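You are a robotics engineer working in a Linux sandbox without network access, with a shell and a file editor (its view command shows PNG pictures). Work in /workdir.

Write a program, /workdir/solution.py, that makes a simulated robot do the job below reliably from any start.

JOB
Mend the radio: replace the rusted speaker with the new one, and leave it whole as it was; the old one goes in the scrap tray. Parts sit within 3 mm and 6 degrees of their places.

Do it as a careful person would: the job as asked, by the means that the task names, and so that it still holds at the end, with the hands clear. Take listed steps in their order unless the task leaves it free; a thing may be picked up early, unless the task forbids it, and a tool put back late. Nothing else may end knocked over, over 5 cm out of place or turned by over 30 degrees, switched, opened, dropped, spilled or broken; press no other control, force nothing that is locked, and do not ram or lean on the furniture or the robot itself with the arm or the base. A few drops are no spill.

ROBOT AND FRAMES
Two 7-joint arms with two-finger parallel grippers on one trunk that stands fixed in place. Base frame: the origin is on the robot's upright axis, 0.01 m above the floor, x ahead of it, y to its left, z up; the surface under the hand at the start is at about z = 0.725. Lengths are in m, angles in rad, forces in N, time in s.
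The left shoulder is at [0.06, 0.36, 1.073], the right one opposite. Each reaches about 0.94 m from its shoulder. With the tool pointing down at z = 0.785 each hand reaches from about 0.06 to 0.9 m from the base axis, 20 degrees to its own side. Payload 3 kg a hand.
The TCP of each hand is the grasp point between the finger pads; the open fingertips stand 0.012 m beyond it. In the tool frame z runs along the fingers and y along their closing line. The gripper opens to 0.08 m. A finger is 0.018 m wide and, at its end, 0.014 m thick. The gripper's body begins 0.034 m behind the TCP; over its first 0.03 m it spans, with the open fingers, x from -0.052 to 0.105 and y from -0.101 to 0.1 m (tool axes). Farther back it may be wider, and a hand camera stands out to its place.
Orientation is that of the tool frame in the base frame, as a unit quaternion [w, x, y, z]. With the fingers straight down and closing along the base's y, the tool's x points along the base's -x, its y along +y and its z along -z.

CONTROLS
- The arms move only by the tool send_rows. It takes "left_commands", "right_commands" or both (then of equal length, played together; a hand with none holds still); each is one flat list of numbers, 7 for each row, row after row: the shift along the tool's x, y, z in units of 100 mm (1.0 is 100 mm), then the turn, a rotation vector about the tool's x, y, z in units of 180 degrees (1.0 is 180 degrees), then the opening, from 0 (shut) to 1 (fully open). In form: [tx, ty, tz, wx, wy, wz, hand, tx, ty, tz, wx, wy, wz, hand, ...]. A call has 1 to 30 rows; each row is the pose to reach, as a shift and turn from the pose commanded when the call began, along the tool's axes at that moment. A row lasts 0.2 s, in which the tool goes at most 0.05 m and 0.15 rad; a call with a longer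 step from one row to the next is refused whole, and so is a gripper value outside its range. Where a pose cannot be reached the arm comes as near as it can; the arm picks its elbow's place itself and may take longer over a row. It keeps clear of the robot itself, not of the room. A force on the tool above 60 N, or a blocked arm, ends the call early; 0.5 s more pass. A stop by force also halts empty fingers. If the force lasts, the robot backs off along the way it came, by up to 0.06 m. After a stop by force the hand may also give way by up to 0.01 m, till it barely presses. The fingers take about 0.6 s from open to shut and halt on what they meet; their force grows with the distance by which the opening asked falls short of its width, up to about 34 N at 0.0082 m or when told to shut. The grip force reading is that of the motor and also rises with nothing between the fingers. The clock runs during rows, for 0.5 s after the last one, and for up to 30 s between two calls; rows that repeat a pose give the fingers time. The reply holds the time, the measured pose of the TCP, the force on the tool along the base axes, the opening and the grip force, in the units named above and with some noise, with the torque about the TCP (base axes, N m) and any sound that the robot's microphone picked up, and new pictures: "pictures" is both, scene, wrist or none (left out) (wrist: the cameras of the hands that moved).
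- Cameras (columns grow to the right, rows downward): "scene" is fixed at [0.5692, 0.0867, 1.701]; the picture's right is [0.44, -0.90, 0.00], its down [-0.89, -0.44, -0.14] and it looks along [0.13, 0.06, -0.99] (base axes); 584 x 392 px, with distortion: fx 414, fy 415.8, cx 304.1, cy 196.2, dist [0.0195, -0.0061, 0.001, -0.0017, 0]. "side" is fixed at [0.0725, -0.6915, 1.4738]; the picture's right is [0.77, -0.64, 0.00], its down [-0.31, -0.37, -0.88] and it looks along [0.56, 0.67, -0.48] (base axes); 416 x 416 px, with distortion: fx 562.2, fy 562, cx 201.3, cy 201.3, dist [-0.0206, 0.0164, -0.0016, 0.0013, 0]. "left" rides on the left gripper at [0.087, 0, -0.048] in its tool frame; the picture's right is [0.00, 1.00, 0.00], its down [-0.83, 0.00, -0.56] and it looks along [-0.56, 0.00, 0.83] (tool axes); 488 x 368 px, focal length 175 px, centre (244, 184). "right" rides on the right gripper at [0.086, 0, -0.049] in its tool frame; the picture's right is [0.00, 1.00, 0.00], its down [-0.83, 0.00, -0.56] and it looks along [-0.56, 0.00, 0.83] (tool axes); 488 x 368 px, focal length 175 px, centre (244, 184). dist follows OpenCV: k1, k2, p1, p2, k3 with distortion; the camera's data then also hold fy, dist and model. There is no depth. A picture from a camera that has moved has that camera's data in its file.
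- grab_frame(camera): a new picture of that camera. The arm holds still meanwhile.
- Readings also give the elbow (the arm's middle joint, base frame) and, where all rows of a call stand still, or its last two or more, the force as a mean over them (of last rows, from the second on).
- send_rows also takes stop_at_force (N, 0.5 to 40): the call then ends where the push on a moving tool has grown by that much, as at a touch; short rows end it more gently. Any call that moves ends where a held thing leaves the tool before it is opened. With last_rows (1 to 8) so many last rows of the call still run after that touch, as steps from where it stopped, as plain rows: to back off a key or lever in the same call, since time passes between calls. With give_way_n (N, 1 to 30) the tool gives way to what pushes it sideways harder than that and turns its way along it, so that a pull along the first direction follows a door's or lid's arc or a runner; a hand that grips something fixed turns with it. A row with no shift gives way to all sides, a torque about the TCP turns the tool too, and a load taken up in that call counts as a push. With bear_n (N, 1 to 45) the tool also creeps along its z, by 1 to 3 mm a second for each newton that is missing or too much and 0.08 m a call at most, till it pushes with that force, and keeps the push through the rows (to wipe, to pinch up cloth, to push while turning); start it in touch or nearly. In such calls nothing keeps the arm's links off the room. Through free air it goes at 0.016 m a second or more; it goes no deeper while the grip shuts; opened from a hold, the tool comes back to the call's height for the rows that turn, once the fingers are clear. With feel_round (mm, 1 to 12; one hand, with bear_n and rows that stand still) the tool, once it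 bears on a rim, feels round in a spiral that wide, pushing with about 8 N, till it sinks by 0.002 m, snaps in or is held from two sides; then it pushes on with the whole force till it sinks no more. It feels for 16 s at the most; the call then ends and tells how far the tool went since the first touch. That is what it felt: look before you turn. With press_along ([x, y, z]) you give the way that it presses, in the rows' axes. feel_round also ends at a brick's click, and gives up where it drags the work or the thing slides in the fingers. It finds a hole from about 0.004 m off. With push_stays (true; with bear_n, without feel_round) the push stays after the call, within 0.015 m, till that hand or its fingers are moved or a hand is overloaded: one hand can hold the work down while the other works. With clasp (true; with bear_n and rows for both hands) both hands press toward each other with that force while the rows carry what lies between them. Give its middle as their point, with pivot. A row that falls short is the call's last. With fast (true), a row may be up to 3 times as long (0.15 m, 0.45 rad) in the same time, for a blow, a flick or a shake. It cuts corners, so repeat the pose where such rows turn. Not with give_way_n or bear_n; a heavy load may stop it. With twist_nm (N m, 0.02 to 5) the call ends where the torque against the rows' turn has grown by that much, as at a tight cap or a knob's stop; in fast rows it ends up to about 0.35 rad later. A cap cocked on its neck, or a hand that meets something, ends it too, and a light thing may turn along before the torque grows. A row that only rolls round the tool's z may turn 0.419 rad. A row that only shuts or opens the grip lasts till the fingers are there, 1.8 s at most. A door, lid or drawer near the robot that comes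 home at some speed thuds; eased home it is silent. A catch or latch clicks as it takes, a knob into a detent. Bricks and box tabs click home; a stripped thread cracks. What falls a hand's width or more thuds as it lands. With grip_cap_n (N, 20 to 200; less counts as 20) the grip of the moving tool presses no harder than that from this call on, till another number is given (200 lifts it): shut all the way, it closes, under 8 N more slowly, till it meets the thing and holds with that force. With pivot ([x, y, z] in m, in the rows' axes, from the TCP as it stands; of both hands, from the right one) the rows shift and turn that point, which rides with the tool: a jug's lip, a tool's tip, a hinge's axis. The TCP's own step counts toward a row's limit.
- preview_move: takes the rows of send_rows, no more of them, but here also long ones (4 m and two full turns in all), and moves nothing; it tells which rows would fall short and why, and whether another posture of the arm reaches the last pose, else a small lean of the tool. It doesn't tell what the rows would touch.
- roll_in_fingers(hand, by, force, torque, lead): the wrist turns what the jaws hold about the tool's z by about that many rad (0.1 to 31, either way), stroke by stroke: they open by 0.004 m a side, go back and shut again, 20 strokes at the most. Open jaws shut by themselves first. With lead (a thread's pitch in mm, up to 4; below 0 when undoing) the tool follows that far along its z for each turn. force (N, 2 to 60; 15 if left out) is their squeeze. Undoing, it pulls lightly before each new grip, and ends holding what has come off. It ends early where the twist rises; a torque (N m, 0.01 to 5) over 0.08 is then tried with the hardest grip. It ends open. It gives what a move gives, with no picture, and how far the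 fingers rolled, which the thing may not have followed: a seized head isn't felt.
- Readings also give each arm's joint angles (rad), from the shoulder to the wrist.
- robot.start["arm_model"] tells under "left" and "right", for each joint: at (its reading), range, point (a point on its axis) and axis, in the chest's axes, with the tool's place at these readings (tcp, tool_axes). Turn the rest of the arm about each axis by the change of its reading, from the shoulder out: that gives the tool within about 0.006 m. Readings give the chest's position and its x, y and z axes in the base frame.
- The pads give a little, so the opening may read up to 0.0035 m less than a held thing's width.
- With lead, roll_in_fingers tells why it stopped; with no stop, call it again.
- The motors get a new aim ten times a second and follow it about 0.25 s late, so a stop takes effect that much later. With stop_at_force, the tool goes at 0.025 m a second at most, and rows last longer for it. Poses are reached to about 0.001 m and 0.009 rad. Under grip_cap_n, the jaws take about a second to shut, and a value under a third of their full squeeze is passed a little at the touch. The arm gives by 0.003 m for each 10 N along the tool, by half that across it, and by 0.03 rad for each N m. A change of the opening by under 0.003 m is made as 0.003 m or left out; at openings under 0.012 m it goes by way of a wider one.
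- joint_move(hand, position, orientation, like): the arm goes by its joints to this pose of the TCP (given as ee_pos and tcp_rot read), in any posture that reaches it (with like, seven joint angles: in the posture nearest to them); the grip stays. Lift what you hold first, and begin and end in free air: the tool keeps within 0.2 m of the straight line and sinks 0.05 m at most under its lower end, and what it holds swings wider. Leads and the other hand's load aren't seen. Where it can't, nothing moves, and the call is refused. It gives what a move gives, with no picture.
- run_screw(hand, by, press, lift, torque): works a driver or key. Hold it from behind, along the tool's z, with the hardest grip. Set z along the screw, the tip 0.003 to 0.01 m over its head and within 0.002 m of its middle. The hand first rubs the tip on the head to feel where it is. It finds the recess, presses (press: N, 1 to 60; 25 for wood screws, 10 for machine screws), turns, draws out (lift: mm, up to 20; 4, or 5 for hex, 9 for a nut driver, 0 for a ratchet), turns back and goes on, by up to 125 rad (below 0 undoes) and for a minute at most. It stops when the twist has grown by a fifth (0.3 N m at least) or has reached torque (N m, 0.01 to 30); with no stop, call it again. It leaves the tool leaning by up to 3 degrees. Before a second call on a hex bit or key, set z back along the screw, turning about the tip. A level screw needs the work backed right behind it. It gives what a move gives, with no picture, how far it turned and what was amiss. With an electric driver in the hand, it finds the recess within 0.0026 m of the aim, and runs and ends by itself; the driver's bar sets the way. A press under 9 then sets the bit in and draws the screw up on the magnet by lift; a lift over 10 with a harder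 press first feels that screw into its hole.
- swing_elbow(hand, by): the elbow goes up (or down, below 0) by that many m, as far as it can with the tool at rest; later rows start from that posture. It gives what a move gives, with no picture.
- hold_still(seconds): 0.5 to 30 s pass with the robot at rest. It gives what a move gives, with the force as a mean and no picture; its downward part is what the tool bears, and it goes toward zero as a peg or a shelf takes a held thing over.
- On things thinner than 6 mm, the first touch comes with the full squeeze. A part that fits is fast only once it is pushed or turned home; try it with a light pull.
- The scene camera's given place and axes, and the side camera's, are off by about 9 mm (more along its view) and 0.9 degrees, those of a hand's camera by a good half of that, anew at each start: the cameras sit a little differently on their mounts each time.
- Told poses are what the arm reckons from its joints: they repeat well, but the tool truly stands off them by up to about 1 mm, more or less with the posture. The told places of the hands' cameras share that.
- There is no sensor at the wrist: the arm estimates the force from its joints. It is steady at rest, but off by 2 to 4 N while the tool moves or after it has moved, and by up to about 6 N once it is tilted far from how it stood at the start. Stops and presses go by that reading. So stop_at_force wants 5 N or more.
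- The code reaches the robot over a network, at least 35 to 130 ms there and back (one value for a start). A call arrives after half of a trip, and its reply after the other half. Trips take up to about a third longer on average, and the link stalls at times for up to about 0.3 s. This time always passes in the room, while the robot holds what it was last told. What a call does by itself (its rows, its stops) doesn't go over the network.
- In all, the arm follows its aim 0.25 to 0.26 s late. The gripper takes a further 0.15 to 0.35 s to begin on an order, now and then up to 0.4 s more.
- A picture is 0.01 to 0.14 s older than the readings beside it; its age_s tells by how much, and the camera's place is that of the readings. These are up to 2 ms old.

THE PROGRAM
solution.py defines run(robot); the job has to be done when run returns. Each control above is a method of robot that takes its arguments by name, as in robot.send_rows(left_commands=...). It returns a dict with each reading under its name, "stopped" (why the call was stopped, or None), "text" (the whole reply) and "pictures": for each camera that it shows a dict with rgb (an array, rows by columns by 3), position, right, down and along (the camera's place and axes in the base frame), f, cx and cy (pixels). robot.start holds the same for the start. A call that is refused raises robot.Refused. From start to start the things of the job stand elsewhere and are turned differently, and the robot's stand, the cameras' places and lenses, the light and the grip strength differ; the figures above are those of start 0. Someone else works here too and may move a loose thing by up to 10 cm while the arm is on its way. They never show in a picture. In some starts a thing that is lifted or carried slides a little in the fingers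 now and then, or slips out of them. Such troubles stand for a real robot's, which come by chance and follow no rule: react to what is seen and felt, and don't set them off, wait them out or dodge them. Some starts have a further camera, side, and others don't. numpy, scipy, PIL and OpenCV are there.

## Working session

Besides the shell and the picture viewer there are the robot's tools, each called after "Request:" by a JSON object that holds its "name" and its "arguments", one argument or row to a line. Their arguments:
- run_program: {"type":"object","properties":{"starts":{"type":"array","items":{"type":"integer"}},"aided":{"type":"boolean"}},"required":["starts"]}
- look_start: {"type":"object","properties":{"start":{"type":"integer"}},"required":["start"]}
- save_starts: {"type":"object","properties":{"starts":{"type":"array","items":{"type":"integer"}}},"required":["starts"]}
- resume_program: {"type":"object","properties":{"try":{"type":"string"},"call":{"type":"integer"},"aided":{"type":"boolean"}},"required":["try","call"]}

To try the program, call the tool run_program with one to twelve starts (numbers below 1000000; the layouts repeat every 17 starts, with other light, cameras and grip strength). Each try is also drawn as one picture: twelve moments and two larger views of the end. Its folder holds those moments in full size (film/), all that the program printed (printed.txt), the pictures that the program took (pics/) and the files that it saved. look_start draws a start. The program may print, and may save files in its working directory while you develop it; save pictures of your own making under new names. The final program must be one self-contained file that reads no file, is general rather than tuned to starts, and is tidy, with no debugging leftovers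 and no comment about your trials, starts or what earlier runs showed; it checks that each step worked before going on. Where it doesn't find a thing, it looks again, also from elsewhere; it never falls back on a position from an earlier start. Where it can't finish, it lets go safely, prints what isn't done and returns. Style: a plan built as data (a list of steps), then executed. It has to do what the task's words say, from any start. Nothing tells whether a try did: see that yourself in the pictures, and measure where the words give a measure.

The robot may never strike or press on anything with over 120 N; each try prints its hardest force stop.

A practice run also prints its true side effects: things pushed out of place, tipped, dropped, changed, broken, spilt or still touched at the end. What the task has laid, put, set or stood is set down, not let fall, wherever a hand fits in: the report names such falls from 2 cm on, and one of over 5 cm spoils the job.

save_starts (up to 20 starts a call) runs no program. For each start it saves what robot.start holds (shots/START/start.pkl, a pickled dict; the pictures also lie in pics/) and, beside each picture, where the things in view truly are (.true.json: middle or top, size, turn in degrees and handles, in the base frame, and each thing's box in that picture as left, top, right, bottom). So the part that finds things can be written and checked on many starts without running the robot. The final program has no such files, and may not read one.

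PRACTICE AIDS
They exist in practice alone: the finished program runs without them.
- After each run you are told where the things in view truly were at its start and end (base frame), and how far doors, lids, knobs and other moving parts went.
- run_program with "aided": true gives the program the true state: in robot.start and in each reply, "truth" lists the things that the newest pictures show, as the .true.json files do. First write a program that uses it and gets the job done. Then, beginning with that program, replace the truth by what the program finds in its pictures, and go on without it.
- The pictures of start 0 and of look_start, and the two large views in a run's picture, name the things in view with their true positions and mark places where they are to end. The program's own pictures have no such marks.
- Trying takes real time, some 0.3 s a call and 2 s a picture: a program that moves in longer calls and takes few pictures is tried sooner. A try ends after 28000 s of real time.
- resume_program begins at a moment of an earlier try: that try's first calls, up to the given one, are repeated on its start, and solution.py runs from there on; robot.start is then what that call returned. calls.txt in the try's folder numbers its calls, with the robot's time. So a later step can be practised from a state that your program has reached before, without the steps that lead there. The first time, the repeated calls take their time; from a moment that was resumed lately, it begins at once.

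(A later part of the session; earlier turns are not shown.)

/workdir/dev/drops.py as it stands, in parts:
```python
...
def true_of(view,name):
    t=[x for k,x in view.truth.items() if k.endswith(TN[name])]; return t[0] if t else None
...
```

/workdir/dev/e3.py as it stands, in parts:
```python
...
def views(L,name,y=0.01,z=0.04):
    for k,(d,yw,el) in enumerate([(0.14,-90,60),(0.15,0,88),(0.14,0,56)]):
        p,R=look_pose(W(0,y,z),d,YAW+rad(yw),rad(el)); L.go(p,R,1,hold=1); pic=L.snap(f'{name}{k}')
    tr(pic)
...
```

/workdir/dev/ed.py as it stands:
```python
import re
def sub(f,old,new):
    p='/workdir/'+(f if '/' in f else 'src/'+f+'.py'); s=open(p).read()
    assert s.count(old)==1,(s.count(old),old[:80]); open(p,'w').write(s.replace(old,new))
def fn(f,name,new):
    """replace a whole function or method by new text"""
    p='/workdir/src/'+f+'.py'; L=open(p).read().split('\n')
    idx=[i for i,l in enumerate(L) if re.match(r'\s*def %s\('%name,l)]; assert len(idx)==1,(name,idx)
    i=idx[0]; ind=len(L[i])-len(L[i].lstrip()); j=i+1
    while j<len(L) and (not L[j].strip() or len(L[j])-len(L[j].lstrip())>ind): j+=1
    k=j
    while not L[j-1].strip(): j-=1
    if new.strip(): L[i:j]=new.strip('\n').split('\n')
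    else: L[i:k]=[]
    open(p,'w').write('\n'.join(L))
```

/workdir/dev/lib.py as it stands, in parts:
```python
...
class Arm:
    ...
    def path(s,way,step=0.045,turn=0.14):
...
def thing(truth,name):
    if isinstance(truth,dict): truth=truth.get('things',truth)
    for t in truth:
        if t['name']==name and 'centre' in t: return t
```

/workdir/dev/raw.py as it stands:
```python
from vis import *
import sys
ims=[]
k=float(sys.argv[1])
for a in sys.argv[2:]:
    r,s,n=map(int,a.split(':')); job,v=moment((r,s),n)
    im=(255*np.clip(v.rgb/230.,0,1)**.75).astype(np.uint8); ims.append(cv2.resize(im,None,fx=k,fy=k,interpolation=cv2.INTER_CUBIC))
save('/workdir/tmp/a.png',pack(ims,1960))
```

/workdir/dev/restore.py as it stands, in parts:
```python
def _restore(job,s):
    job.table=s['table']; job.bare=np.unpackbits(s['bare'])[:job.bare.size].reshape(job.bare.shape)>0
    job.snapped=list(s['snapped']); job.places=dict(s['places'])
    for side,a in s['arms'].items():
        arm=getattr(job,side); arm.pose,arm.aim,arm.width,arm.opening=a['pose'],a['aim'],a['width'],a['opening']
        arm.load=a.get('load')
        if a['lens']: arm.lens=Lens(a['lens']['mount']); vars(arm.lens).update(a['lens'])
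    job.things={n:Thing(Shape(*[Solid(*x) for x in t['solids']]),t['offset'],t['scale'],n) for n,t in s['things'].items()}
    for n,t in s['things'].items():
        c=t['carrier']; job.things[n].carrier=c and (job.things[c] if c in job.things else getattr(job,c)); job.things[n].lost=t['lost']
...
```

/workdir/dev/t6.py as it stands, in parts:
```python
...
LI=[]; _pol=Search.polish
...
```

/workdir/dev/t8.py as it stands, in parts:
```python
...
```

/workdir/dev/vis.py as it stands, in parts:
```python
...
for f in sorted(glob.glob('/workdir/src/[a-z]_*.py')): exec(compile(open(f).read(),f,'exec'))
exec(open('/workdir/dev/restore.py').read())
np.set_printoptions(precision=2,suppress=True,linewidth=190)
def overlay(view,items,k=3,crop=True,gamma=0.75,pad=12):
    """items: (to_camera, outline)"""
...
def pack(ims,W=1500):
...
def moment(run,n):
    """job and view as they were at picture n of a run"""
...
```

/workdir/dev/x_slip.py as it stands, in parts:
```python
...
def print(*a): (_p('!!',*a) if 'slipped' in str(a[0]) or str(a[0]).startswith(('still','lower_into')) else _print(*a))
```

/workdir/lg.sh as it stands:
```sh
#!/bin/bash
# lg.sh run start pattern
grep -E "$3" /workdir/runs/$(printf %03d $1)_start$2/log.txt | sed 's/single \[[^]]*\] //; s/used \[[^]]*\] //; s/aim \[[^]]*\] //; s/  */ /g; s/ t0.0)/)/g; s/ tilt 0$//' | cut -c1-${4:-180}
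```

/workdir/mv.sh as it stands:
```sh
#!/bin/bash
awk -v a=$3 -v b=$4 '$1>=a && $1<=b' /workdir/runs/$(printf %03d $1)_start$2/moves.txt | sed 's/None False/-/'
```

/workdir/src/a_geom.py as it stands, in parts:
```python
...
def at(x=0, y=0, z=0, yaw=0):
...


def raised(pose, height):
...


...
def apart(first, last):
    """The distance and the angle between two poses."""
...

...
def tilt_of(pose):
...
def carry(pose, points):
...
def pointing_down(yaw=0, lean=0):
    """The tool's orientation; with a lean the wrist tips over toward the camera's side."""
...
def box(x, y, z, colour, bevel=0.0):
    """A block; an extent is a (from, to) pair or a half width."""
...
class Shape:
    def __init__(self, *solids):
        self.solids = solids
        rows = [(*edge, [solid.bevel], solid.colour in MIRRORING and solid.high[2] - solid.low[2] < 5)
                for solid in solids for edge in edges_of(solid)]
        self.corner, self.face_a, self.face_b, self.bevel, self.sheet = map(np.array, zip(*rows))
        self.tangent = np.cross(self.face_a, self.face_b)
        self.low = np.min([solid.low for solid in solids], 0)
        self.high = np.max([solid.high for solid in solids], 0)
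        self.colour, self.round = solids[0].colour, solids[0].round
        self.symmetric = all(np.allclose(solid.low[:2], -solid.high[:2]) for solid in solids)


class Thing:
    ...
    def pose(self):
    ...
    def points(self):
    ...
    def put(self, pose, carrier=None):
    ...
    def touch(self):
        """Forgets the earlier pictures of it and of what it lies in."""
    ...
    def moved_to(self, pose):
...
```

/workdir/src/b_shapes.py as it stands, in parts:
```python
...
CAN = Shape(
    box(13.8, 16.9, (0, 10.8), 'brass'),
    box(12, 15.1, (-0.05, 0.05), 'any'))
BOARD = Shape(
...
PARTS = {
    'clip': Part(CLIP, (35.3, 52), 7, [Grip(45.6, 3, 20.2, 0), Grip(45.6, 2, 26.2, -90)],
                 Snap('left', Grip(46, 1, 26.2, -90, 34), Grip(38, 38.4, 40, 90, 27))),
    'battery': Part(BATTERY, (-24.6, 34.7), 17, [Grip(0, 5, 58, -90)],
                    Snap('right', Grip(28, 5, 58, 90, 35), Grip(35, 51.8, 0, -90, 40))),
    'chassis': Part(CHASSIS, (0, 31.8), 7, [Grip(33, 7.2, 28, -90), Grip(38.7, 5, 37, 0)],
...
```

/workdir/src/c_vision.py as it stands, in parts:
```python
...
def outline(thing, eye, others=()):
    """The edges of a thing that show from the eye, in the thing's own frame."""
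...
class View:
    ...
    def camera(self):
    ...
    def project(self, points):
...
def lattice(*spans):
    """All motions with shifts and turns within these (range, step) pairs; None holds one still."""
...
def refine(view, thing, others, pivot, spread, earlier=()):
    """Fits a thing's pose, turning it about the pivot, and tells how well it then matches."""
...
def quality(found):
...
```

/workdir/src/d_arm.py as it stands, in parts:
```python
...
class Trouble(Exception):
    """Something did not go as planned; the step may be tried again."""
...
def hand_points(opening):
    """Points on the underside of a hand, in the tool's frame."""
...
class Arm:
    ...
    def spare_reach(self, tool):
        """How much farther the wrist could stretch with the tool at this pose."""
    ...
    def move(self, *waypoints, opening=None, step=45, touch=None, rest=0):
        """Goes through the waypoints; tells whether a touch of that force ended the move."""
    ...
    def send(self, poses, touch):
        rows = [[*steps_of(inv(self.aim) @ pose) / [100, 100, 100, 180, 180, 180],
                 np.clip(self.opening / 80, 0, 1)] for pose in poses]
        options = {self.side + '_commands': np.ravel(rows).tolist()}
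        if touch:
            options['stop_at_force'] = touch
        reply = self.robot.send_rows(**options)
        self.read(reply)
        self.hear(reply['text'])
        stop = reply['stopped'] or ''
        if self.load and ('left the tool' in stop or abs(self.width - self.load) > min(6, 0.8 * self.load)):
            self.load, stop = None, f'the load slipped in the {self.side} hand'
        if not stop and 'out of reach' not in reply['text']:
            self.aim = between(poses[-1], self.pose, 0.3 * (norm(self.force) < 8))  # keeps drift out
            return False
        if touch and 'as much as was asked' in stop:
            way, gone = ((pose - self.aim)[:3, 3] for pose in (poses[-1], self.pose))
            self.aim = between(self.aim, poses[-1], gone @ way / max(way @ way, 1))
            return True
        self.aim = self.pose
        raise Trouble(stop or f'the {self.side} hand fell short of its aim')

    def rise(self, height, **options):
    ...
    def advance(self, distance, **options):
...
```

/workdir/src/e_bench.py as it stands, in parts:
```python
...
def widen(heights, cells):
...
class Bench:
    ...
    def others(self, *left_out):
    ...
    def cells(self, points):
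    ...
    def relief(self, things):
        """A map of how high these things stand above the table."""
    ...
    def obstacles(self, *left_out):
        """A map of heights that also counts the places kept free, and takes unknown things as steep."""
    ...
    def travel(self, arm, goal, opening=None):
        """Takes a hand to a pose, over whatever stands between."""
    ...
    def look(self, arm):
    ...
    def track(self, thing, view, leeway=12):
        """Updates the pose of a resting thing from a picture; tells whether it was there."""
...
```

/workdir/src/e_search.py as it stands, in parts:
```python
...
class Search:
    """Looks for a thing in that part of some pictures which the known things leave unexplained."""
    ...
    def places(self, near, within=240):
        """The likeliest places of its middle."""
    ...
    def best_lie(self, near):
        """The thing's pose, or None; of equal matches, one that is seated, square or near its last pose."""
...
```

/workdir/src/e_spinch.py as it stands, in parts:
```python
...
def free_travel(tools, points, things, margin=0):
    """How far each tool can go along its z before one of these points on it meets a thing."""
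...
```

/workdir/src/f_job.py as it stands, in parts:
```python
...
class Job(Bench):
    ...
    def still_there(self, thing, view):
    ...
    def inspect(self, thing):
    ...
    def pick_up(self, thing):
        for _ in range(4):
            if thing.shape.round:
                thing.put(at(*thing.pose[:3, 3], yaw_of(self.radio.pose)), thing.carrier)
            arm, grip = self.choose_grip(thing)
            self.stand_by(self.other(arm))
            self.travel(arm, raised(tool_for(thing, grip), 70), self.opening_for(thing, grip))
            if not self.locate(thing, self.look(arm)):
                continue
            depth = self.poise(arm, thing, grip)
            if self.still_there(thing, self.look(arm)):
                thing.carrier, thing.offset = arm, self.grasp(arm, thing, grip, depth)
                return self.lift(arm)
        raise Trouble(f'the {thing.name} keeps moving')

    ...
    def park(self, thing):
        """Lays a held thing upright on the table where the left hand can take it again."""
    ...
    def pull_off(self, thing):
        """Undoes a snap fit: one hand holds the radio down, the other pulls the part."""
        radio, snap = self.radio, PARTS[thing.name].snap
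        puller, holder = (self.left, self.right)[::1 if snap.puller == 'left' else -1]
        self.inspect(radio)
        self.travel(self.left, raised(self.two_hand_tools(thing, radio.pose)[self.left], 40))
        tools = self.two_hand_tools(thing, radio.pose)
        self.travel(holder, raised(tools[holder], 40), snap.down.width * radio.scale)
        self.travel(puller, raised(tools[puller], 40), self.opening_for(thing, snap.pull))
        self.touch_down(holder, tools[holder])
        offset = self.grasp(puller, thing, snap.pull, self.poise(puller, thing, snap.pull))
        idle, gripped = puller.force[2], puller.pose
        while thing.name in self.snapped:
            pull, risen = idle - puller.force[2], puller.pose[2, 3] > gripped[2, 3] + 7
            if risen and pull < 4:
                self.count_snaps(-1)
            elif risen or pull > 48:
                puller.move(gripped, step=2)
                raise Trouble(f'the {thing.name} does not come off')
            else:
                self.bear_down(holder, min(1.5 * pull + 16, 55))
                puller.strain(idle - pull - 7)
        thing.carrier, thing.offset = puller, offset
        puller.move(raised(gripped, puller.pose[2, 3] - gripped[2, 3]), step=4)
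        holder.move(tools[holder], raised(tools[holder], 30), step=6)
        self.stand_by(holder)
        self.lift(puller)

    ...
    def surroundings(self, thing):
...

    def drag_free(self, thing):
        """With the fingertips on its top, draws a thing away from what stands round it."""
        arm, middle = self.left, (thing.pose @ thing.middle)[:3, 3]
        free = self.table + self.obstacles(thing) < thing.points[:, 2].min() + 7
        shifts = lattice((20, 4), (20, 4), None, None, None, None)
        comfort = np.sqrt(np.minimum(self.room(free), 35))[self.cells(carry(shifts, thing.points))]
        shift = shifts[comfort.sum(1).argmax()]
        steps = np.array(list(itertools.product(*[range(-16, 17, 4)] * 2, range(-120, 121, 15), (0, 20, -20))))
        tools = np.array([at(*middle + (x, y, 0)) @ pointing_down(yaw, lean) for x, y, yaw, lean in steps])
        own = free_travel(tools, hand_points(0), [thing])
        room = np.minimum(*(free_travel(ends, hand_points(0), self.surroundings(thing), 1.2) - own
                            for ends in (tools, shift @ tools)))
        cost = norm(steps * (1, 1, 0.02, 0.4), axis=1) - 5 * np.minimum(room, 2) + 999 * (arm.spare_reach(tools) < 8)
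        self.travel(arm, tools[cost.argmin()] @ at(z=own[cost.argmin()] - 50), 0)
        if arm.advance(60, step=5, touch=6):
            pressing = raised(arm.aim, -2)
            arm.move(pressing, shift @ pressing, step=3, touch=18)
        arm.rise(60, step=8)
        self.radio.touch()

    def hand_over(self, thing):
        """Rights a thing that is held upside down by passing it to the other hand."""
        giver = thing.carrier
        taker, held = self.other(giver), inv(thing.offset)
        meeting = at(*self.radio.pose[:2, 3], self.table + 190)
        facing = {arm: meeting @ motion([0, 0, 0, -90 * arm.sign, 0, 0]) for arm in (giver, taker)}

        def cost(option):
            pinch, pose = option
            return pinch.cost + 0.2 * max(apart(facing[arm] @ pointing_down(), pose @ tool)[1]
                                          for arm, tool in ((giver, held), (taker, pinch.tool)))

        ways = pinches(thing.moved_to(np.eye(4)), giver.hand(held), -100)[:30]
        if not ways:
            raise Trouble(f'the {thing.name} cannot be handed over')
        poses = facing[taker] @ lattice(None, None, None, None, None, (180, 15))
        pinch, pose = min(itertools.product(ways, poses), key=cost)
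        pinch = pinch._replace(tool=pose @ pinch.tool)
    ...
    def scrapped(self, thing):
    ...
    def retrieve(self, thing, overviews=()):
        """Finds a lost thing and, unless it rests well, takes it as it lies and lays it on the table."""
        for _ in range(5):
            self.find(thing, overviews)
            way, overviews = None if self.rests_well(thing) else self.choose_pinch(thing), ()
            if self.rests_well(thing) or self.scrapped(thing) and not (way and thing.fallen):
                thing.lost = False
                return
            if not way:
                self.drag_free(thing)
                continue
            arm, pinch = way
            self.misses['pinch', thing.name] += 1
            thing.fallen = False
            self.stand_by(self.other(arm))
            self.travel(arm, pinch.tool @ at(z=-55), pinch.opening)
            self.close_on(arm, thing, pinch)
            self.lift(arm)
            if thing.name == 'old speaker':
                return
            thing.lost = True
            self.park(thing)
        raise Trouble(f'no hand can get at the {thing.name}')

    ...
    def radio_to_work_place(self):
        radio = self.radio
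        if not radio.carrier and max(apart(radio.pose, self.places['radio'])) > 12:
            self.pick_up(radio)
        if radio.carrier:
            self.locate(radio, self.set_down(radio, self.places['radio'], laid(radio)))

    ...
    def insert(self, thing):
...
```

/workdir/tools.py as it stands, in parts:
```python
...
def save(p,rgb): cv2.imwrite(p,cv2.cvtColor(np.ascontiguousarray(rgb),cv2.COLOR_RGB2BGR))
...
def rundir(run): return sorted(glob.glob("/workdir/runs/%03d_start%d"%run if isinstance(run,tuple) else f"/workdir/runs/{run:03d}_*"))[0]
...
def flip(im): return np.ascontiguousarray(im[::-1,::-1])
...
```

```bash
cd /workdir && ./lg.sh 38 127 '.' 230 | awk '$1>=138 && $1<=149' | grep -v settle; ./mv.sh 38 127 143 161 | cut -c1-150; ./lg.sh 38 126 'INJECT|lie|PINCH' 130 | awk '$1>190' | head -14;  ./mv.sh 38 126 205 216 | cut -c1-150; ./lg.sh 38 124 'INJECT|lie|PINCH|track.*radio' 110 | awk '$1>200' | head -50
```

```text
 139 still v29 can True e0.87 c0.81 TRUE d[ 0.3 -0. 0. ] yaw+0.7
 141 grasp can left (0, 2.5, 33.8, 0, 0) dw -0.2 off [ 0.18 -0.33 -0.56]
 143 INJECT can -18 6
 147 text: ['stopped in row 2 (left hand): the force on the tool passed its limit at 78 N (the readings are from after the stop); the commanded pose is now the measured one']
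 147 !! take out can: stopped in row 2 (left hand): the force on the tool passed its limit at 78 N (the readings are from after the stop); the commanded pose is now the measured one
 149 text: ['stopped in row 2 (left hand): the force on the tool passed its limit at 71 N (the readings are from after the stop); the commanded pose is now the measured one']
 149 !! take out can: stopped in row 2 (left hand): the force on the tool passed its limit at 71 N (the readings are from after the stop); the commanded pose is now the measured one
143 left travel 5 - aim (659.7 137.5 810.7 y-6.9 t0.0) pose (659.7 137.9 810.8 y-6.8 t0.0) F 1 -0 0.7 w 33.5 j 0.0 0.7 0.3
144 left open_to 2 - aim (659.7 137.5 810.7 y-6.9 t0.0) pose (659.8 137.7 810.8 y-7.1 t0.0) F 1 -0 0.4 w 39.5 j 0.0 0.7 0.3
145 left _dropping 3 - aim (659.7 137.6 810.7 y-7.0 t0.0) pose (659.8 137.7 810.8 y-7.1 t0.0) F 1 -0 0.4 w 33.0 j 0.0 0.7 0.3
146 left travel 8 - aim (604.2 168.0 774.7 y-6.7 t0.0) pose (609.3 165.9 799.7 y-7.5 t2.0) F -6 4 52.1 w 33.3 j -0.0 0.6 0.3
148 left travel 5 - aim (604.2 168.0 774.7 y-6.7 t0.0) pose (609.2 167.2 797.0 y-7.5 t1.5) F -5 5 49.8 w 33.3 j -0.0 0.6 0.3
150 left travel 5 - aim (604.2 168.0 774.7 y-6.7 t0.0) pose (606.8 166.4 795.4 y-6.9 t1.4) F -6 3 45.7 w 33.3 j -0.0 0.6 0.3
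152 left travel 5 - aim (604.2 168.0 774.7 y-6.7 t0.0) pose (607.5 165.9 795.2 y-6.8 t1.3) F -7 2 45.9 w 33.3 j -0.0 0.6 0.3
154 left travel 5 - aim (604.2 168.0 774.7 y-6.7 t0.0) pose (607.3 167.0 793.8 y-6.8 t1.0) F -7 3 42.1 w 33.5 j -0.0 0.6 0.3
156 left travel 5 - aim (604.2 168.0 774.7 y-6.7 t0.0) pose (606.8 167.1 793.9 y-6.7 t0.8) F -6 5 43.6 w 33.5 j 0.0 0.6 0.3
158 left open_to 2 - aim (610.0 165.7 794.0 y-6.8 t1.2) pose (610.0 165.8 794.0 y-6.8 t1.2) F 0 -1 3.9 w 33.5 j 0.0 0.6 0.3
159 left rise 11 7 True aim (610.0 165.7 794.0 y-6.8 t1.2) pose (610.0 165.5 794.0 y-6.8 t1.0) F 1 0 2.1 w 33.5 j 0.0 0.6 0.3
160 left open_to 2 - aim (609.8 165.9 794.0 y-6.8 t1.1) pose (609.2 166.2 794.1 y-6.8 t1.0) F 1 0 1.6 w 41.6 j 0.0 0.6 0.3
161 left stand_by 10 - aim (620.2 480.2 963.6 y-45.0 t0.1) pose (620.7 480.8 963.3 y-45.1 t0.3) F 2 -0 -0.4 w 41.6 j -0.5 0.2 0.3
 196 INJECT can -21 -49
 205 lie v35 can True c0.75 e0.77 g0.44 tilt 174 at [ 6. -49. 29.] alt c0.63 t11 TRUE d[0. 0.5 2.5] yaw-0.3 tilt 180
 214 lie v38 can True c0.65 e0.84 g0.47 tilt 9 at [ 9. -50. 29.] alt c0.61 t167 TRUE d[-0.7 0. 2.7] yaw+0.9 tilt 180
 223 lie v41 can True c0.77 e0.78 g0.47 tilt 169 at [ 6. -49. 29.] alt c0.69 t12 TRUE d[0.4 0.5 2.6] yaw-0.9 tilt 180
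 232 lie v44 can True c0.68 e0.84 g0.48 tilt 17 at [ 9. -49. 30.] alt c0.55 t180 TRUE d[-0.4 0.4 3.7] yaw-0.7 tilt 180
 241 lie v47 can True c0.62 e0.85 g0.39 tilt 20 at [ 9. -47. 30.] alt c0.59 t26 TRUE d[-0.5 -0.1 4.1] yaw+3.8 tilt 180
 242 PINCH left can cost 28 (671.9 87.2 792.2 y99.3 t14.2) w28.8 o33.8 d4.9
 251 lie v50 can True c0.61 e0.82 g0.41 tilt 16 at [ 9. -46. 30.] alt c0.58 t160 TRUE d[0.2 0.8 4.1] yaw+0.3 tilt 180
 260 lie v53 can True c0.65 e0.86 g0.41 tilt 11 at [ 9. -49. 29.] alt c0.61 t159 TRUE d[0.1 0.5 2.8] yaw+0.3 tilt 180
 269 lie v56 can True c0.66 e0.76 g0.40 tilt 161 at [ 9. -47. 32.] alt c0.60 t16 TRUE d[0. 0.5 5.8] yaw-5.0 tilt 180
 270 PINCH left can cost 54 (675.5 66.8 793.3 y-82.7 t12.4) w28.8 o37.8 d4.3
 293 lie v64 can True c0.68 e0.72 g0.49 tilt 162 at [ 9. -48. 32.] alt c0.67 t8 TRUE d[-0.5 0.4 6.2] yaw-3.3 tilt 180
 302 lie v67 can True c0.70 e0.74 g0.49 tilt 174 at [ 11. -49. 28.] alt c0.67 t0 TRUE d[0.1 0.3 1.8] yaw-0.5 tilt 180
 311 lie v70 can True c0.69 e0.81 g0.48 tilt 24 at [ 6. -49. 31.] alt c0.67 t170 TRUE d[-0.5 0.2 4.6] yaw-5.4 tilt 180
206 left travel 10 - aim (680.0 74.6 838.4 y0.0 t0.1) pose (680.0 74.8 838.4 y0.1 t0.3) F 0 -1 -0.7 w 0.0 j 0.3 0.7 0.2
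207 left advance 12 6 False aim (680.0 74.6 778.5 y0.1 t0.1) pose (680.1 74.5 778.6 y0.1 t0.3) F 1 -0 -0.7 w 0.0 j 0.3 0.8 0.2
208 left rise 8 - aim (679.9 74.6 838.5 y0.1 t0.2) pose (679.7 74.7 838.6 y0.1 t0.3) F -0 0 -0.4 w 0.0 j 0.3 0.7 0.2
209 left travel 10 - aim (678.4 77.0 862.8 y-55.0 t6.0) pose (678.5 77.1 862.7 y-55.1 t5.9) F 0 0 -0.8 w 79.5 j 0.1 0.7 0.4
211 left travel 11 - aim (701.8 74.4 860.7 y0.0 t20.0) pose (701.7 74.2 860.8 y0.1 t19.9) F -1 0 -2.9 w 79.5 j 0.2 1.0 0.2
213 left travel 11 - aim (678.4 72.0 862.8 y55.0 t6.0) pose (678.5 72.0 862.5 y54.9 t6.0) F 2 -1 -1.7 w 79.5 j 0.3 0.7 0.1
215 left travel 10 - aim (679.3 73.9 839.7 y-0.0 t0.1) pose (679.3 73.7 839.4 y-0.1 t0.2) F 1 -0 -1.4 w 0.0 j 0.3 0.7 0.2
216 left advance 13 6 False aim (679.4 74.0 779.6 y-0.0 t0.1) pose (679.5 74.0 779.4 y-0.0 t0.2) F 2 0 -0.5 w 0.0 j 0.3 0.8 0.2
 201 track v41 radio True (655.0 152.5 733.7 y-3.1) joint [-0.35 0.01 -0.22] e0.86 c0.84 e0.87 c0.81 TRUE d[0.
 209 INJECT ring 8 -36
 218 track v44 radio True (655.4 152.1 733.7 y-2.9) joint [ 0.37 -0.42 0.28] e0.86 c0.72 e0.86 c0.74 TRUE d[0.
 218 lie v45 ring True c0.79 e0.94 g0.18 tilt 27 at [ 10. -43. 16.] alt c0.46 t153 TRUE d[-0.2 0.1 0.2] yaw+0.
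 228 track v47 radio True (646.6 137.8 733.7 y-6.2) joint [ -8.06 -14.73 -3.34] e0.16 c0.34 e0.81 c0.73 TRUE d
 228 lie v48 ring True c0.81 e0.94 g0.21 tilt 27 at [ 5. -47. 16.] alt c0.38 t156 TRUE d[0.5 0.8 1. ] yaw+0.0 
 238 track v50 radio True (659.4 120.8 733.7 y-0.8) joint [ 14.58 -15.46 5.36] e0.56 c0.63 e0.84 c0.76 TRUE d[
 238 lie v51 ring True c0.71 e0.92 g0.17 tilt 26 at [ 8. -47. 16.] alt c0.40 t156 TRUE d[0.1 0.1 0.9] yaw+0.0 
 248 track v53 radio True (674.5 103.2 733.7 y3.6) joint [ 15.34 -17.45 4.43] e0.78 c0.72 e0.88 c0.81 TRUE d[0
 248 lie v54 ring True c0.76 e0.94 g0.17 tilt 25 at [ 10. -47. 16.] alt c0.42 t157 TRUE d[ 0.3 -0.3 0.7] yaw+0
 258 track v56 radio True (693.1 94.7 733.7 y12.5) joint [18.04 -9.65 8.89] e0.29 c0.58 e0.86 c0.80 TRUE d[0.3
 258 lie v57 ring True c0.69 e0.91 g0.16 tilt 26 at [ 11. -46. 16.] alt c0.36 t158 TRUE d[-0.5 0.7 0.8] yaw+0.
 269 track v59 radio True (704.9 104.4 733.7 y21.9) joint [13.65 6.99 9.39] e0.39 c0.66 e0.88 c0.75 TRUE d[0.8
 269 lie v60 ring True c0.77 e0.94 g0.18 tilt 26 at [ 10. -45. 16.] alt c0.45 t180 TRUE d[ 0.2 -0. 0.9] yaw+0.
 279 track v62 radio True (710.6 95.6 733.7 y42.9) joint [ 1.97 -10.32 21.07] e0.17 c0.66 e0.86 c0.76 TRUE d[0
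 279 lie v63 ring True c0.85 e0.97 g0.18 tilt 28 at [ 12. -40. 16.] alt c0.44 t157 TRUE d[-0.4 -0.1 0.1] yaw+0
 289 track v65 radio True (715.6 91.2 733.7 y52.8) joint [ 0.69 -6.68 9.81] e0.23 c0.46 e0.79 c0.74 TRUE d[0.4
 289 lie v66 ring True c0.74 e0.94 g0.16 tilt 27 at [ 11. -45. 17.] alt c0.27 t180 TRUE d[0. 0.2 1.2] yaw+0.0 
 299 track v68 radio True (719.8 84.0 733.7 y58.2) joint [-3.18 -7.66 5.43] e0.23 c0.30 e0.79 c0.73 TRUE d[-0.
 299 lie v69 ring True c0.77 e0.95 g0.17 tilt 26 at [ 10. -46. 16.] alt c0.47 t0 TRUE d[ 0.3 -0.7 1.1] yaw+0.0
 309 track v71 radio True (723.8 79.4 733.7 y62.0) joint [-1.79 -5.87 3.84] e0.44 c0.54 e0.75 c0.73 TRUE d[0.2
 309 lie v72 ring True c0.72 e0.92 g0.17 tilt 27 at [ 11. -44. 17.] alt c0.33 t165 TRUE d[-0.5 -0.6 1.2] yaw+0
 317 track v73 radio True (725.8 80.5 733.7 y58.4) joint [ 1.93 -1.18 -3.65] e0.81 c0.88 e0.88 c0.88 TRUE d[-0
 335 track v81 radio True (725.8 80.5 733.7 y58.3) joint [-0.03 -0.04 -0.02] e0.81 c0.77 e0.82 c0.77 TRUE d[-0
 335 lie v82 ring True c0.76 e0.95 g0.16 tilt 27 at [ 10. -46. 17.] alt c0.34 t163 TRUE d[-0.3 0. 1.4] yaw+0.0
 345 track v84 radio True (727.2 78.7 733.7 y58.5) joint [-0.78 -2.08 0.19] e0.23 c0.27 e0.78 c0.66 TRUE d[0. 
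 345 lie v85 ring True c0.70 e0.93 g0.15 tilt 26 at [ 12. -47. 16.] alt c0.25 t180 TRUE d[ 0.1 -0.4 0.6] yaw+0
 355 track v87 radio True (729.0 75.5 733.7 y63.2) joint [-1.77 -3.25 4.7 ] e0.25 c0.27 e0.76 c0.71 TRUE d[-0.
 355 lie v88 ring True c0.76 e0.95 g0.16 tilt 27 at [ 10. -44. 17.] alt c0.26 t161 TRUE d[ 0.2 -0.1 1.2] yaw+0
 365 track v90 radio True (743.3 74.3 733.7 y73.7) joint [ 5.31 -13.28 10.5 ] e0.21 c0.49 e0.56 c0.73 TRUE d[-
 365 lie v91 ring True c0.74 e0.94 g0.16 tilt 24 at [ 10. -47. 22.] alt c0.25 t166 TRUE d[-0.4 -0.5 0.4] yaw+0
 375 track v93 radio True (745.6 73.3 733.7 y73.9) joint [-0.28 -2.51 0.14] e0.19 c0.29 e0.72 c0.70 TRUE d[ 2.
 375 lie v94 ring True c0.91 e0.96 g0.21 tilt 0 at [ -0. -28. 17.] alt c0.57 t180 TRUE d[0.6 0.1 0.3] yaw+0.0 
 376 PINCH left ring cost 9 (772.6 65.1 767.1 y103.9) w30.1 o39.1 d7.1
 393 track v97 radio True (745.8 73.8 733.7 y74.5) joint [ 0.52 -0.03 0.64] e0.48 c0.78 e0.50 c0.79 TRUE d[ 2.
 393 lie v98 ring True c1.09 e0.99 g0.30 tilt 0 at [-241. 112. 4.] alt c0.72 t180 TRUE d[ 0.1 -0.6 0.2] yaw+0.
 395 track v99 radio True (744.8 75.5 733.7 y75.7) joint [1.36 1.43 1.2 ] e0.83 c0.80 e0.83 c0.82 TRUE d[ 0.8 
 400 track v101 radio True (744.7 75.3 733.7 y75.7) joint [-0.23 0.02 -0.04] e0.78 c0.83 e0.79 c0.82 TRUE d[ 0
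 405 track v103 radio True (744.7 75.4 733.7 y75.7) joint [0.13 0.01 0.03] e0.82 c0.80 e0.83 c0.80 TRUE d[ 0.7
 410 track v105 radio True (744.7 75.4 733.7 y75.7) joint [-0.04 -0.05 0.01] e0.84 c0.79 e0.85 c0.79 TRUE d[ 0
 417 track v107 radio True (744.8 75.3 733.7 y75.7) joint [-0.05 -0.03 0. ] e0.79 c0.75 e0.78 c0.76 TRUE d[ 0.
 422 track v109 radio True (744.7 75.4 733.7 y75.7) joint [ 0.1 0.07 -0.04] e0.81 c0.76 e0.80 c0.76 TRUE d[ 0.
 427 track v111 radio True (744.7 75.3 733.7 y75.7) joint [-0.1 0.03 0.01] e0.80 c0.82 e0.80 c0.82 TRUE d[ 0.7
 432 track v113 radio True (744.7 75.4 733.7 y75.6) joint [ 0.03 -0.02 -0.04] e0.87 c0.82 e0.89 c0.82 TRUE d[ 
 438 track v115 radio True (744.7 75.4 733.7 y75.6) joint [ 0.01 0.03 -0.01] e0.85 c0.84 e0.85 c0.82 TRUE d[ 0
 444 track v117 radio True (744.8 75.4 733.7 y75.6) joint [ 0.01 -0.11 0. ] e0.82 c0.79 e0.82 c0.79 TRUE d[ 0.
 450 track v119 radio True (744.8 75.4 733.7 y75.7) joint [0.05 0.01 0.02] e0.80 c0.84 e0.81 c0.84 TRUE d[ 0.8
 455 track v121 radio True (744.7 75.4 733.7 y75.7) joint [-0.06 0.11 0.01] e0.80 c0.79 e0.80 c0.76 TRUE d[ 0.
 462 track v123 radio True (744.6 75.4 733.7 y75.5) joint [ 0.03 0.11 -0.16] e0.73 c0.88 e0.74 c0.87 TRUE d[ 0
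 478 track v131 radio True (744.5 75.4 733.7 y75.6) joint [-0.04 0.02 0.07] e0.83 c0.82 e0.84 c0.82 TRUE d[ 0.
```

```bash
cd /workdir && cat runs/03[1-8]*/log.txt | grep -E 'still v' | sed 's/!! //' | python3 -c "
import sys,re,collections
D=collections.defaultdict(list)
for l in sys.stdin:
    m=re.search(r'still v\d+ (.*) (True|False) e([\d.]+) c(-?[\d.]+)',l)
    if m: D[m[1]].append(round(float(m[3])+float(m[4]),2))
for k,v in D.items(): print(k,len(v),sorted(v)[:22])
"; cd dev; python3 raw.py 1 38:124:100 37:117:105 38:124:44 38:126:34 38:126:33 38:124:43
```

```text
new speaker 46 [0.01, 0.01, 1.11, 1.35, 1.64, 1.65, 1.66, 1.72, 1.72, 1.72, 1.75, 1.75, 1.76, 1.76, 1.77, 1.78, 1.78, 1.78, 1.79, 1.79, 1.79, 1.79]
radio 59 [1.03, 1.13, 1.33, 1.34, 1.37, 1.38, 1.38, 1.4, 1.4, 1.41, 1.42, 1.43, 1.43, 1.44, 1.44, 1.44, 1.44, 1.45, 1.46, 1.46, 1.46, 1.46]
can 47 [1.02, 1.47, 1.49, 1.5, 1.5, 1.51, 1.52, 1.52, 1.52, 1.53, 1.55, 1.55, 1.55, 1.56, 1.58, 1.58, 1.59, 1.6, 1.61, 1.62, 1.62, 1.64]
board 44 [0.37, 1.08, 1.08, 1.09, 1.12, 1.15, 1.17, 1.18, 1.19, 1.22, 1.22, 1.25, 1.33, 1.38, 1.38, 1.45, 1.46, 1.52, 1.56, 1.57, 1.58, 1.59]
ring 49 [0.4, 1.12, 1.36, 1.4, 1.43, 1.45, 1.47, 1.47, 1.47, 1.47, 1.5, 1.5, 1.51, 1.51, 1.53, 1.54, 1.55, 1.55, 1.55, 1.57, 1.58, 1.6]
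old speaker 48 [0.48, 0.48, 0.5, 0.55, 0.57, 0.57, 0.58, 0.58, 0.59, 0.61, 0.62, 0.63, 0.63, 0.63, 0.64, 0.64, 0.64, 0.65, 0.7, 0.71, 0.76, 1.09]
chassis 30 [1.5, 1.53, 1.6, 1.68, 1.69, 1.7, 1.72, 1.73, 1.79, 1.82, 1.83, 1.83, 1.84, 1.84, 1.84, 1.84, 1.84, 1.85, 1.85, 1.86, 1.86, 1.86]
battery 74 [1.05, 1.15, 1.41, 1.42, 1.44, 1.49, 1.49, 1.49, 1.49, 1.5, 1.5, 1.52, 1.52, 1.54, 1.54, 1.55, 1.55, 1.55, 1.56, 1.56, 1.56, 1.56]
clip 28 [0.54, 0.67, 1.37, 1.46, 1.51, 1.51, 1.52, 1.52, 1.52, 1.55, 1.56, 1.56, 1.57, 1.58, 1.6, 1.6, 1.61, 1.63, 1.64, 1.67, 1.72, 1.74]
```

View /workdir/tmp/a.png

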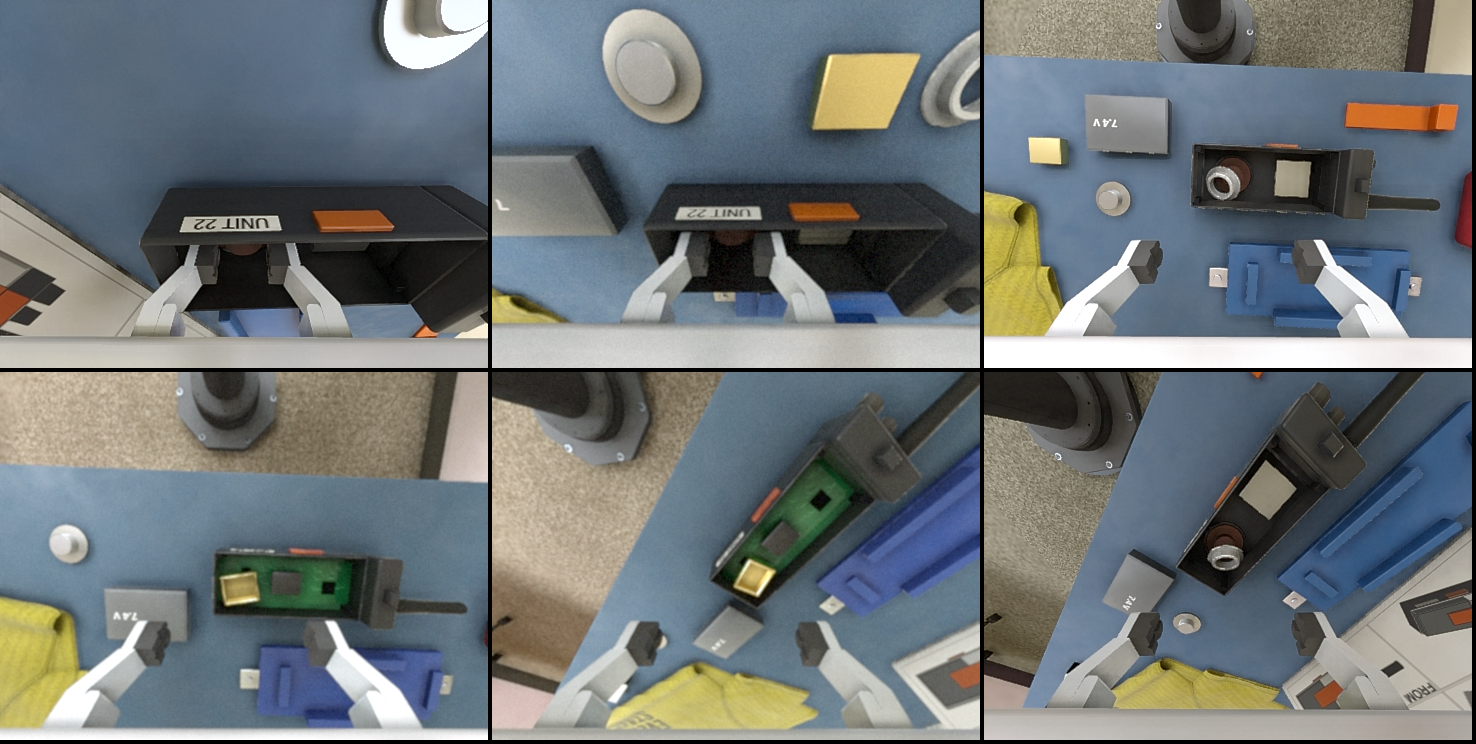

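```bash
cd /workdir && cat > tmp/e.py <<'E'
import sys; sys.path.insert(0,'/workdir/dev')
from ed import *
sub('b_shapes','''    box(13.8, 16.9, (0, 10.8), 'brass'),
    box(12, 15.1, (-0.05, 0.05), 'any'))''','''    box(13.8, 16.9, (9, 10.8), 'brass'),
    *[box(x, 16.9, (0, 9.1), 'brass') for x in ((-13.8, -12), (12, 13.8))],
    *[box(13.8, y, (0, 9.1), 'brass') for y in ((-16.9, -15.1), (15.1, 16.9))])''')
sub('a_geom',"all(np.allclose(solid.low[:2], -solid.high[:2]) for solid in solids)","np.allclose(sum(solid.low + solid.high for solid in solids)[:2], 0)")
sub('f_job',"if self.still_there(thing, self.look(arm)):","if self.still_there(thing.carrier or thing, self.look(arm)):")
fn('f_job','drag_free','''
    def drag_free(self, thing):
        """With the fingertips on its top, draws a thing away from what stands round it."""
        arm, middle = self.left, (thing.pose @ thing.middle)[:3, 3]
        free = self.table + self.obstacles(thing) < thing.points[:, 2].max() - 3
        shifts = lattice((20, 4), (20, 4), None, None, None, None)
        comfort = np.sqrt(np.minimum(self.room(free), 35))[self.cells(carry(shifts, thing.points))]
        shift = shifts[comfort.sum(1).argmax()]
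        steps = np.array(list(itertools.product(*[range(-24, 25, 4)] * 2, range(-120, 121, 15), (0, 20, -20))))
        tools = np.array([at(*middle + (x, y, 0)) @ pointing_down(yaw, lean) for x, y, yaw, lean in steps])
        own = free_travel(tools, hand_points(0), [thing])
        room = np.minimum(*(free_travel(ends, hand_points(0), self.surroundings(thing), 1.2) - own
                            for ends in (tools, shift @ tools)))
        ahead = shift[:, 3] * (1, 1, 0, 0) * (self.misses['drag', thing.name] % 2)
        cost = norm(steps * (1, 1, 0.02, 0.4) - ahead, axis=1) - 5 * np.minimum(room, 2)
        best = np.argmin(cost + 999 * (arm.spare_reach(tools) < 8))
        self.misses['drag', thing.name] += 1
        self.travel(arm, tools[best] @ at(z=own[best] - 50), 0)
        arm.advance(60, step=5, touch=6)
        pressing = raised(arm.aim, -1.3)
        arm.move(pressing, shift @ pressing, step=3, touch=18)
        arm.rise(60, step=8)
        self.radio.touch()

    def make_room(self, thing):
        """Takes away a part that lies against a thing, or lifts it out on one; failing that, drags it free."""
        near = widen(self.relief([thing]), 4) > 0
        for other in self.others(thing):
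            bears_it = other.carrier and other.radius > 2 * thing.radius
            loose = not (other.carrier or other.lost or self.scrapped(other))
            if other.name in PARTS and (bears_it or loose) and near[self.cells(other.points)].any():
                lie = inv(other.pose) @ thing.pose
                self.pick_up(other)
                self.park(other)
                return thing.put(other.pose @ lie if bears_it else thing.pose)
        self.drag_free(thing)
''')
sub('f_job','''                self.drag_free(thing)
                continue''','''                self.make_room(thing)
                continue''')
sub('f_job','''        self.inspect(radio)
        self.travel(self.left, raised(self.two_hand''','''        self.inspect(radio)
        self.radio_to_work_place()
        self.travel(self.left, raised(self.two_hand''')
sub('f_job',"max(apart(radio.pose, self.places['radio'])) > 12:","max(apart(radio.pose, self.places['radio'])) > 20:")
sub('d_arm','''        self.aim = self.pose
        raise Trouble(stop or''','''        self.aim, self.load = self.pose, None if stop else self.load
        raise Trouble(stop or''')
E
python3 tmp/e.py && cd dev && python3 t8.py 38:126:35:can 38:126:38:can 38:126:44:can 38:126:50:can 38:126:64:can 37:122:71:can 37:123:120:can; cat > t9.py <<'E'
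from vis import *
import re
for r,s in ((38,124),(38,125),(38,126),(37,117),(37,118),(37,122),(37,123),(36,116),(36,119),(35,104),(35,107),(35,112),(35,113)):
    o=[]
    for l in open(rundir((r,s))+'/log.txt'):
        m=re.search(r'still v(\d+) (can|board|ring|old speaker)',l)
        if m and len(o)<7:
            job,v=moment((r,s),int(m[1])); t=job.things[m[2]]
            if t.carrier:
                t=t.carrier; o.append('%s %.2f'%(m[2][0],quality(refine(v,t,job.others(t)+v.hands,t.pose,(0.7,0.7,0.3,0,0,0.5)))))
    print(s,*o)
E
python3 t9.py
```

```text
38:126:35:can True c0.67 e0.75 g0.44 t180 ('d1.5', 180)
38:126:38:can True c0.59 e0.83 g0.37 t21 ('d3.9', 180)
38:126:44:can True c0.63 e0.86 g0.38 t18 ('d4.2', 180)
38:126:50:can True c0.64 e0.83 g0.38 t19 ('d4.1', 180)
38:126:64:can True c0.75 e0.85 g0.47 t16 ('d3.8', 180)
37:122:71:can True c0.84 e0.94 g0.40 t0 None
37:123:120:can True c0.74 e0.91 g0.41 t13 ('d1.9', 0)
124 c 1.67 b 1.61 r 1.41 o 0.93 o 0.98 o 0.97 o 0.99
125 c 1.53 b 1.45 r 1.24 o 1.34 r 1.37
126 c 1.32
117 c 1.49 b 1.41 r 1.31 o 1.31 o 1.28
118 c 1.41 b 1.38 r 1.16 o 1.16
122 c 1.55 b 1.52 r 1.36 o 1.41 o 1.40
123 c 1.46 b 1.44 r 1.27 r 1.21 o 1.25 o 1.33
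116 c 1.49 b 1.36 r 1.23 o 1.22
119 c 1.55 b 1.55 r 1.27 o 1.26
104 c 1.58 b 1.52 r 1.38 o 1.33
107 c 1.52 b 1.46 r 1.20 o 1.16
112 c 1.57 b 1.48 r 1.27 o 1.34
113 c 1.51 b 1.49 r 1.30 o 1.25
```

```bash
cd /workdir/dev && cat > t10.py <<'E'
from t6 import *
run=(38,126); n=38
job,_=moment(run,n); views=[moment(run,k)[1] for k in (n-2,n-1,n)]; thing=job.things['can']; job.radio.sightings=[]; job.track(job.radio,views[1])
v=views[1]; near=v.eye+180*v.camera[:3,2]; s=Search(job,thing,views); s.best_lie(near); t=true_of(v,'can'); print(t)
for l in sorted(LI,key=lambda l:-l.credit)[:10]: print('c%.2f e%.2f g%.2f'%l[:3],'t%.0f'%tilt_of(l.pose),((l.pose@thing.middle)[:3,3]-np.array(t['centre'])*1000).round(1))
b=max((l for l in LI if tilt_of(l.pose)>179),key=lambda l:l.credit); tr=thing.moved_to(b.pose)
ims=[overlay(v,[(inv(v.camera)@tr.frame,outline(tr,v.eye,job.others(thing)+v.hands))],9,pad=8) for v in views]
for v in views:
    c=v.project((b.pose@thing.middle)[None,:3,3])[0].astype(int); ims.append(flip(up((np.clip(v.rgb,0,255)).astype(np.uint8)[c[1]-28:c[1]+28,c[0]-28:c[0]+28],9)))
save('/workdir/tmp/a.png',pack(ims,1700))
E
python3 t10.py
```

```text
{'name': 'shield can', 'centre': [0.68, 0.074, 0.767], 'size': [0.036, 0.03, 0.012], 'yaw': -81.0, 'tilt': 180, 'foot_top_z': [0.761, 0.773]}
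c0.59 e0.83 g0.37 t21 [-0.3 -0.1  3.9]
c0.59 e0.78 g0.36 t164 [-0.7 -0.8  4.2]
c0.57 e0.75 g0.38 t0 [-0.2  0.   1.6]
c0.56 e0.82 g0.38 t16 [0.1 0.1 2.6]
c0.56 e0.83 g0.38 t16 [-0.   0.2  3. ]
c0.56 e0.75 g0.38 t0 [-0.2  0.   1.6]
c0.56 e0.75 g0.38 t0 [-0.2  0.   1.7]
c0.56 e0.75 g0.38 t0 [-0.2  0.   1.7]
c0.56 e0.74 g0.38 t0 [-0.2  0.   1.7]
c0.55 e0.74 g0.38 t0 [-0.2  0.   1.7]
```

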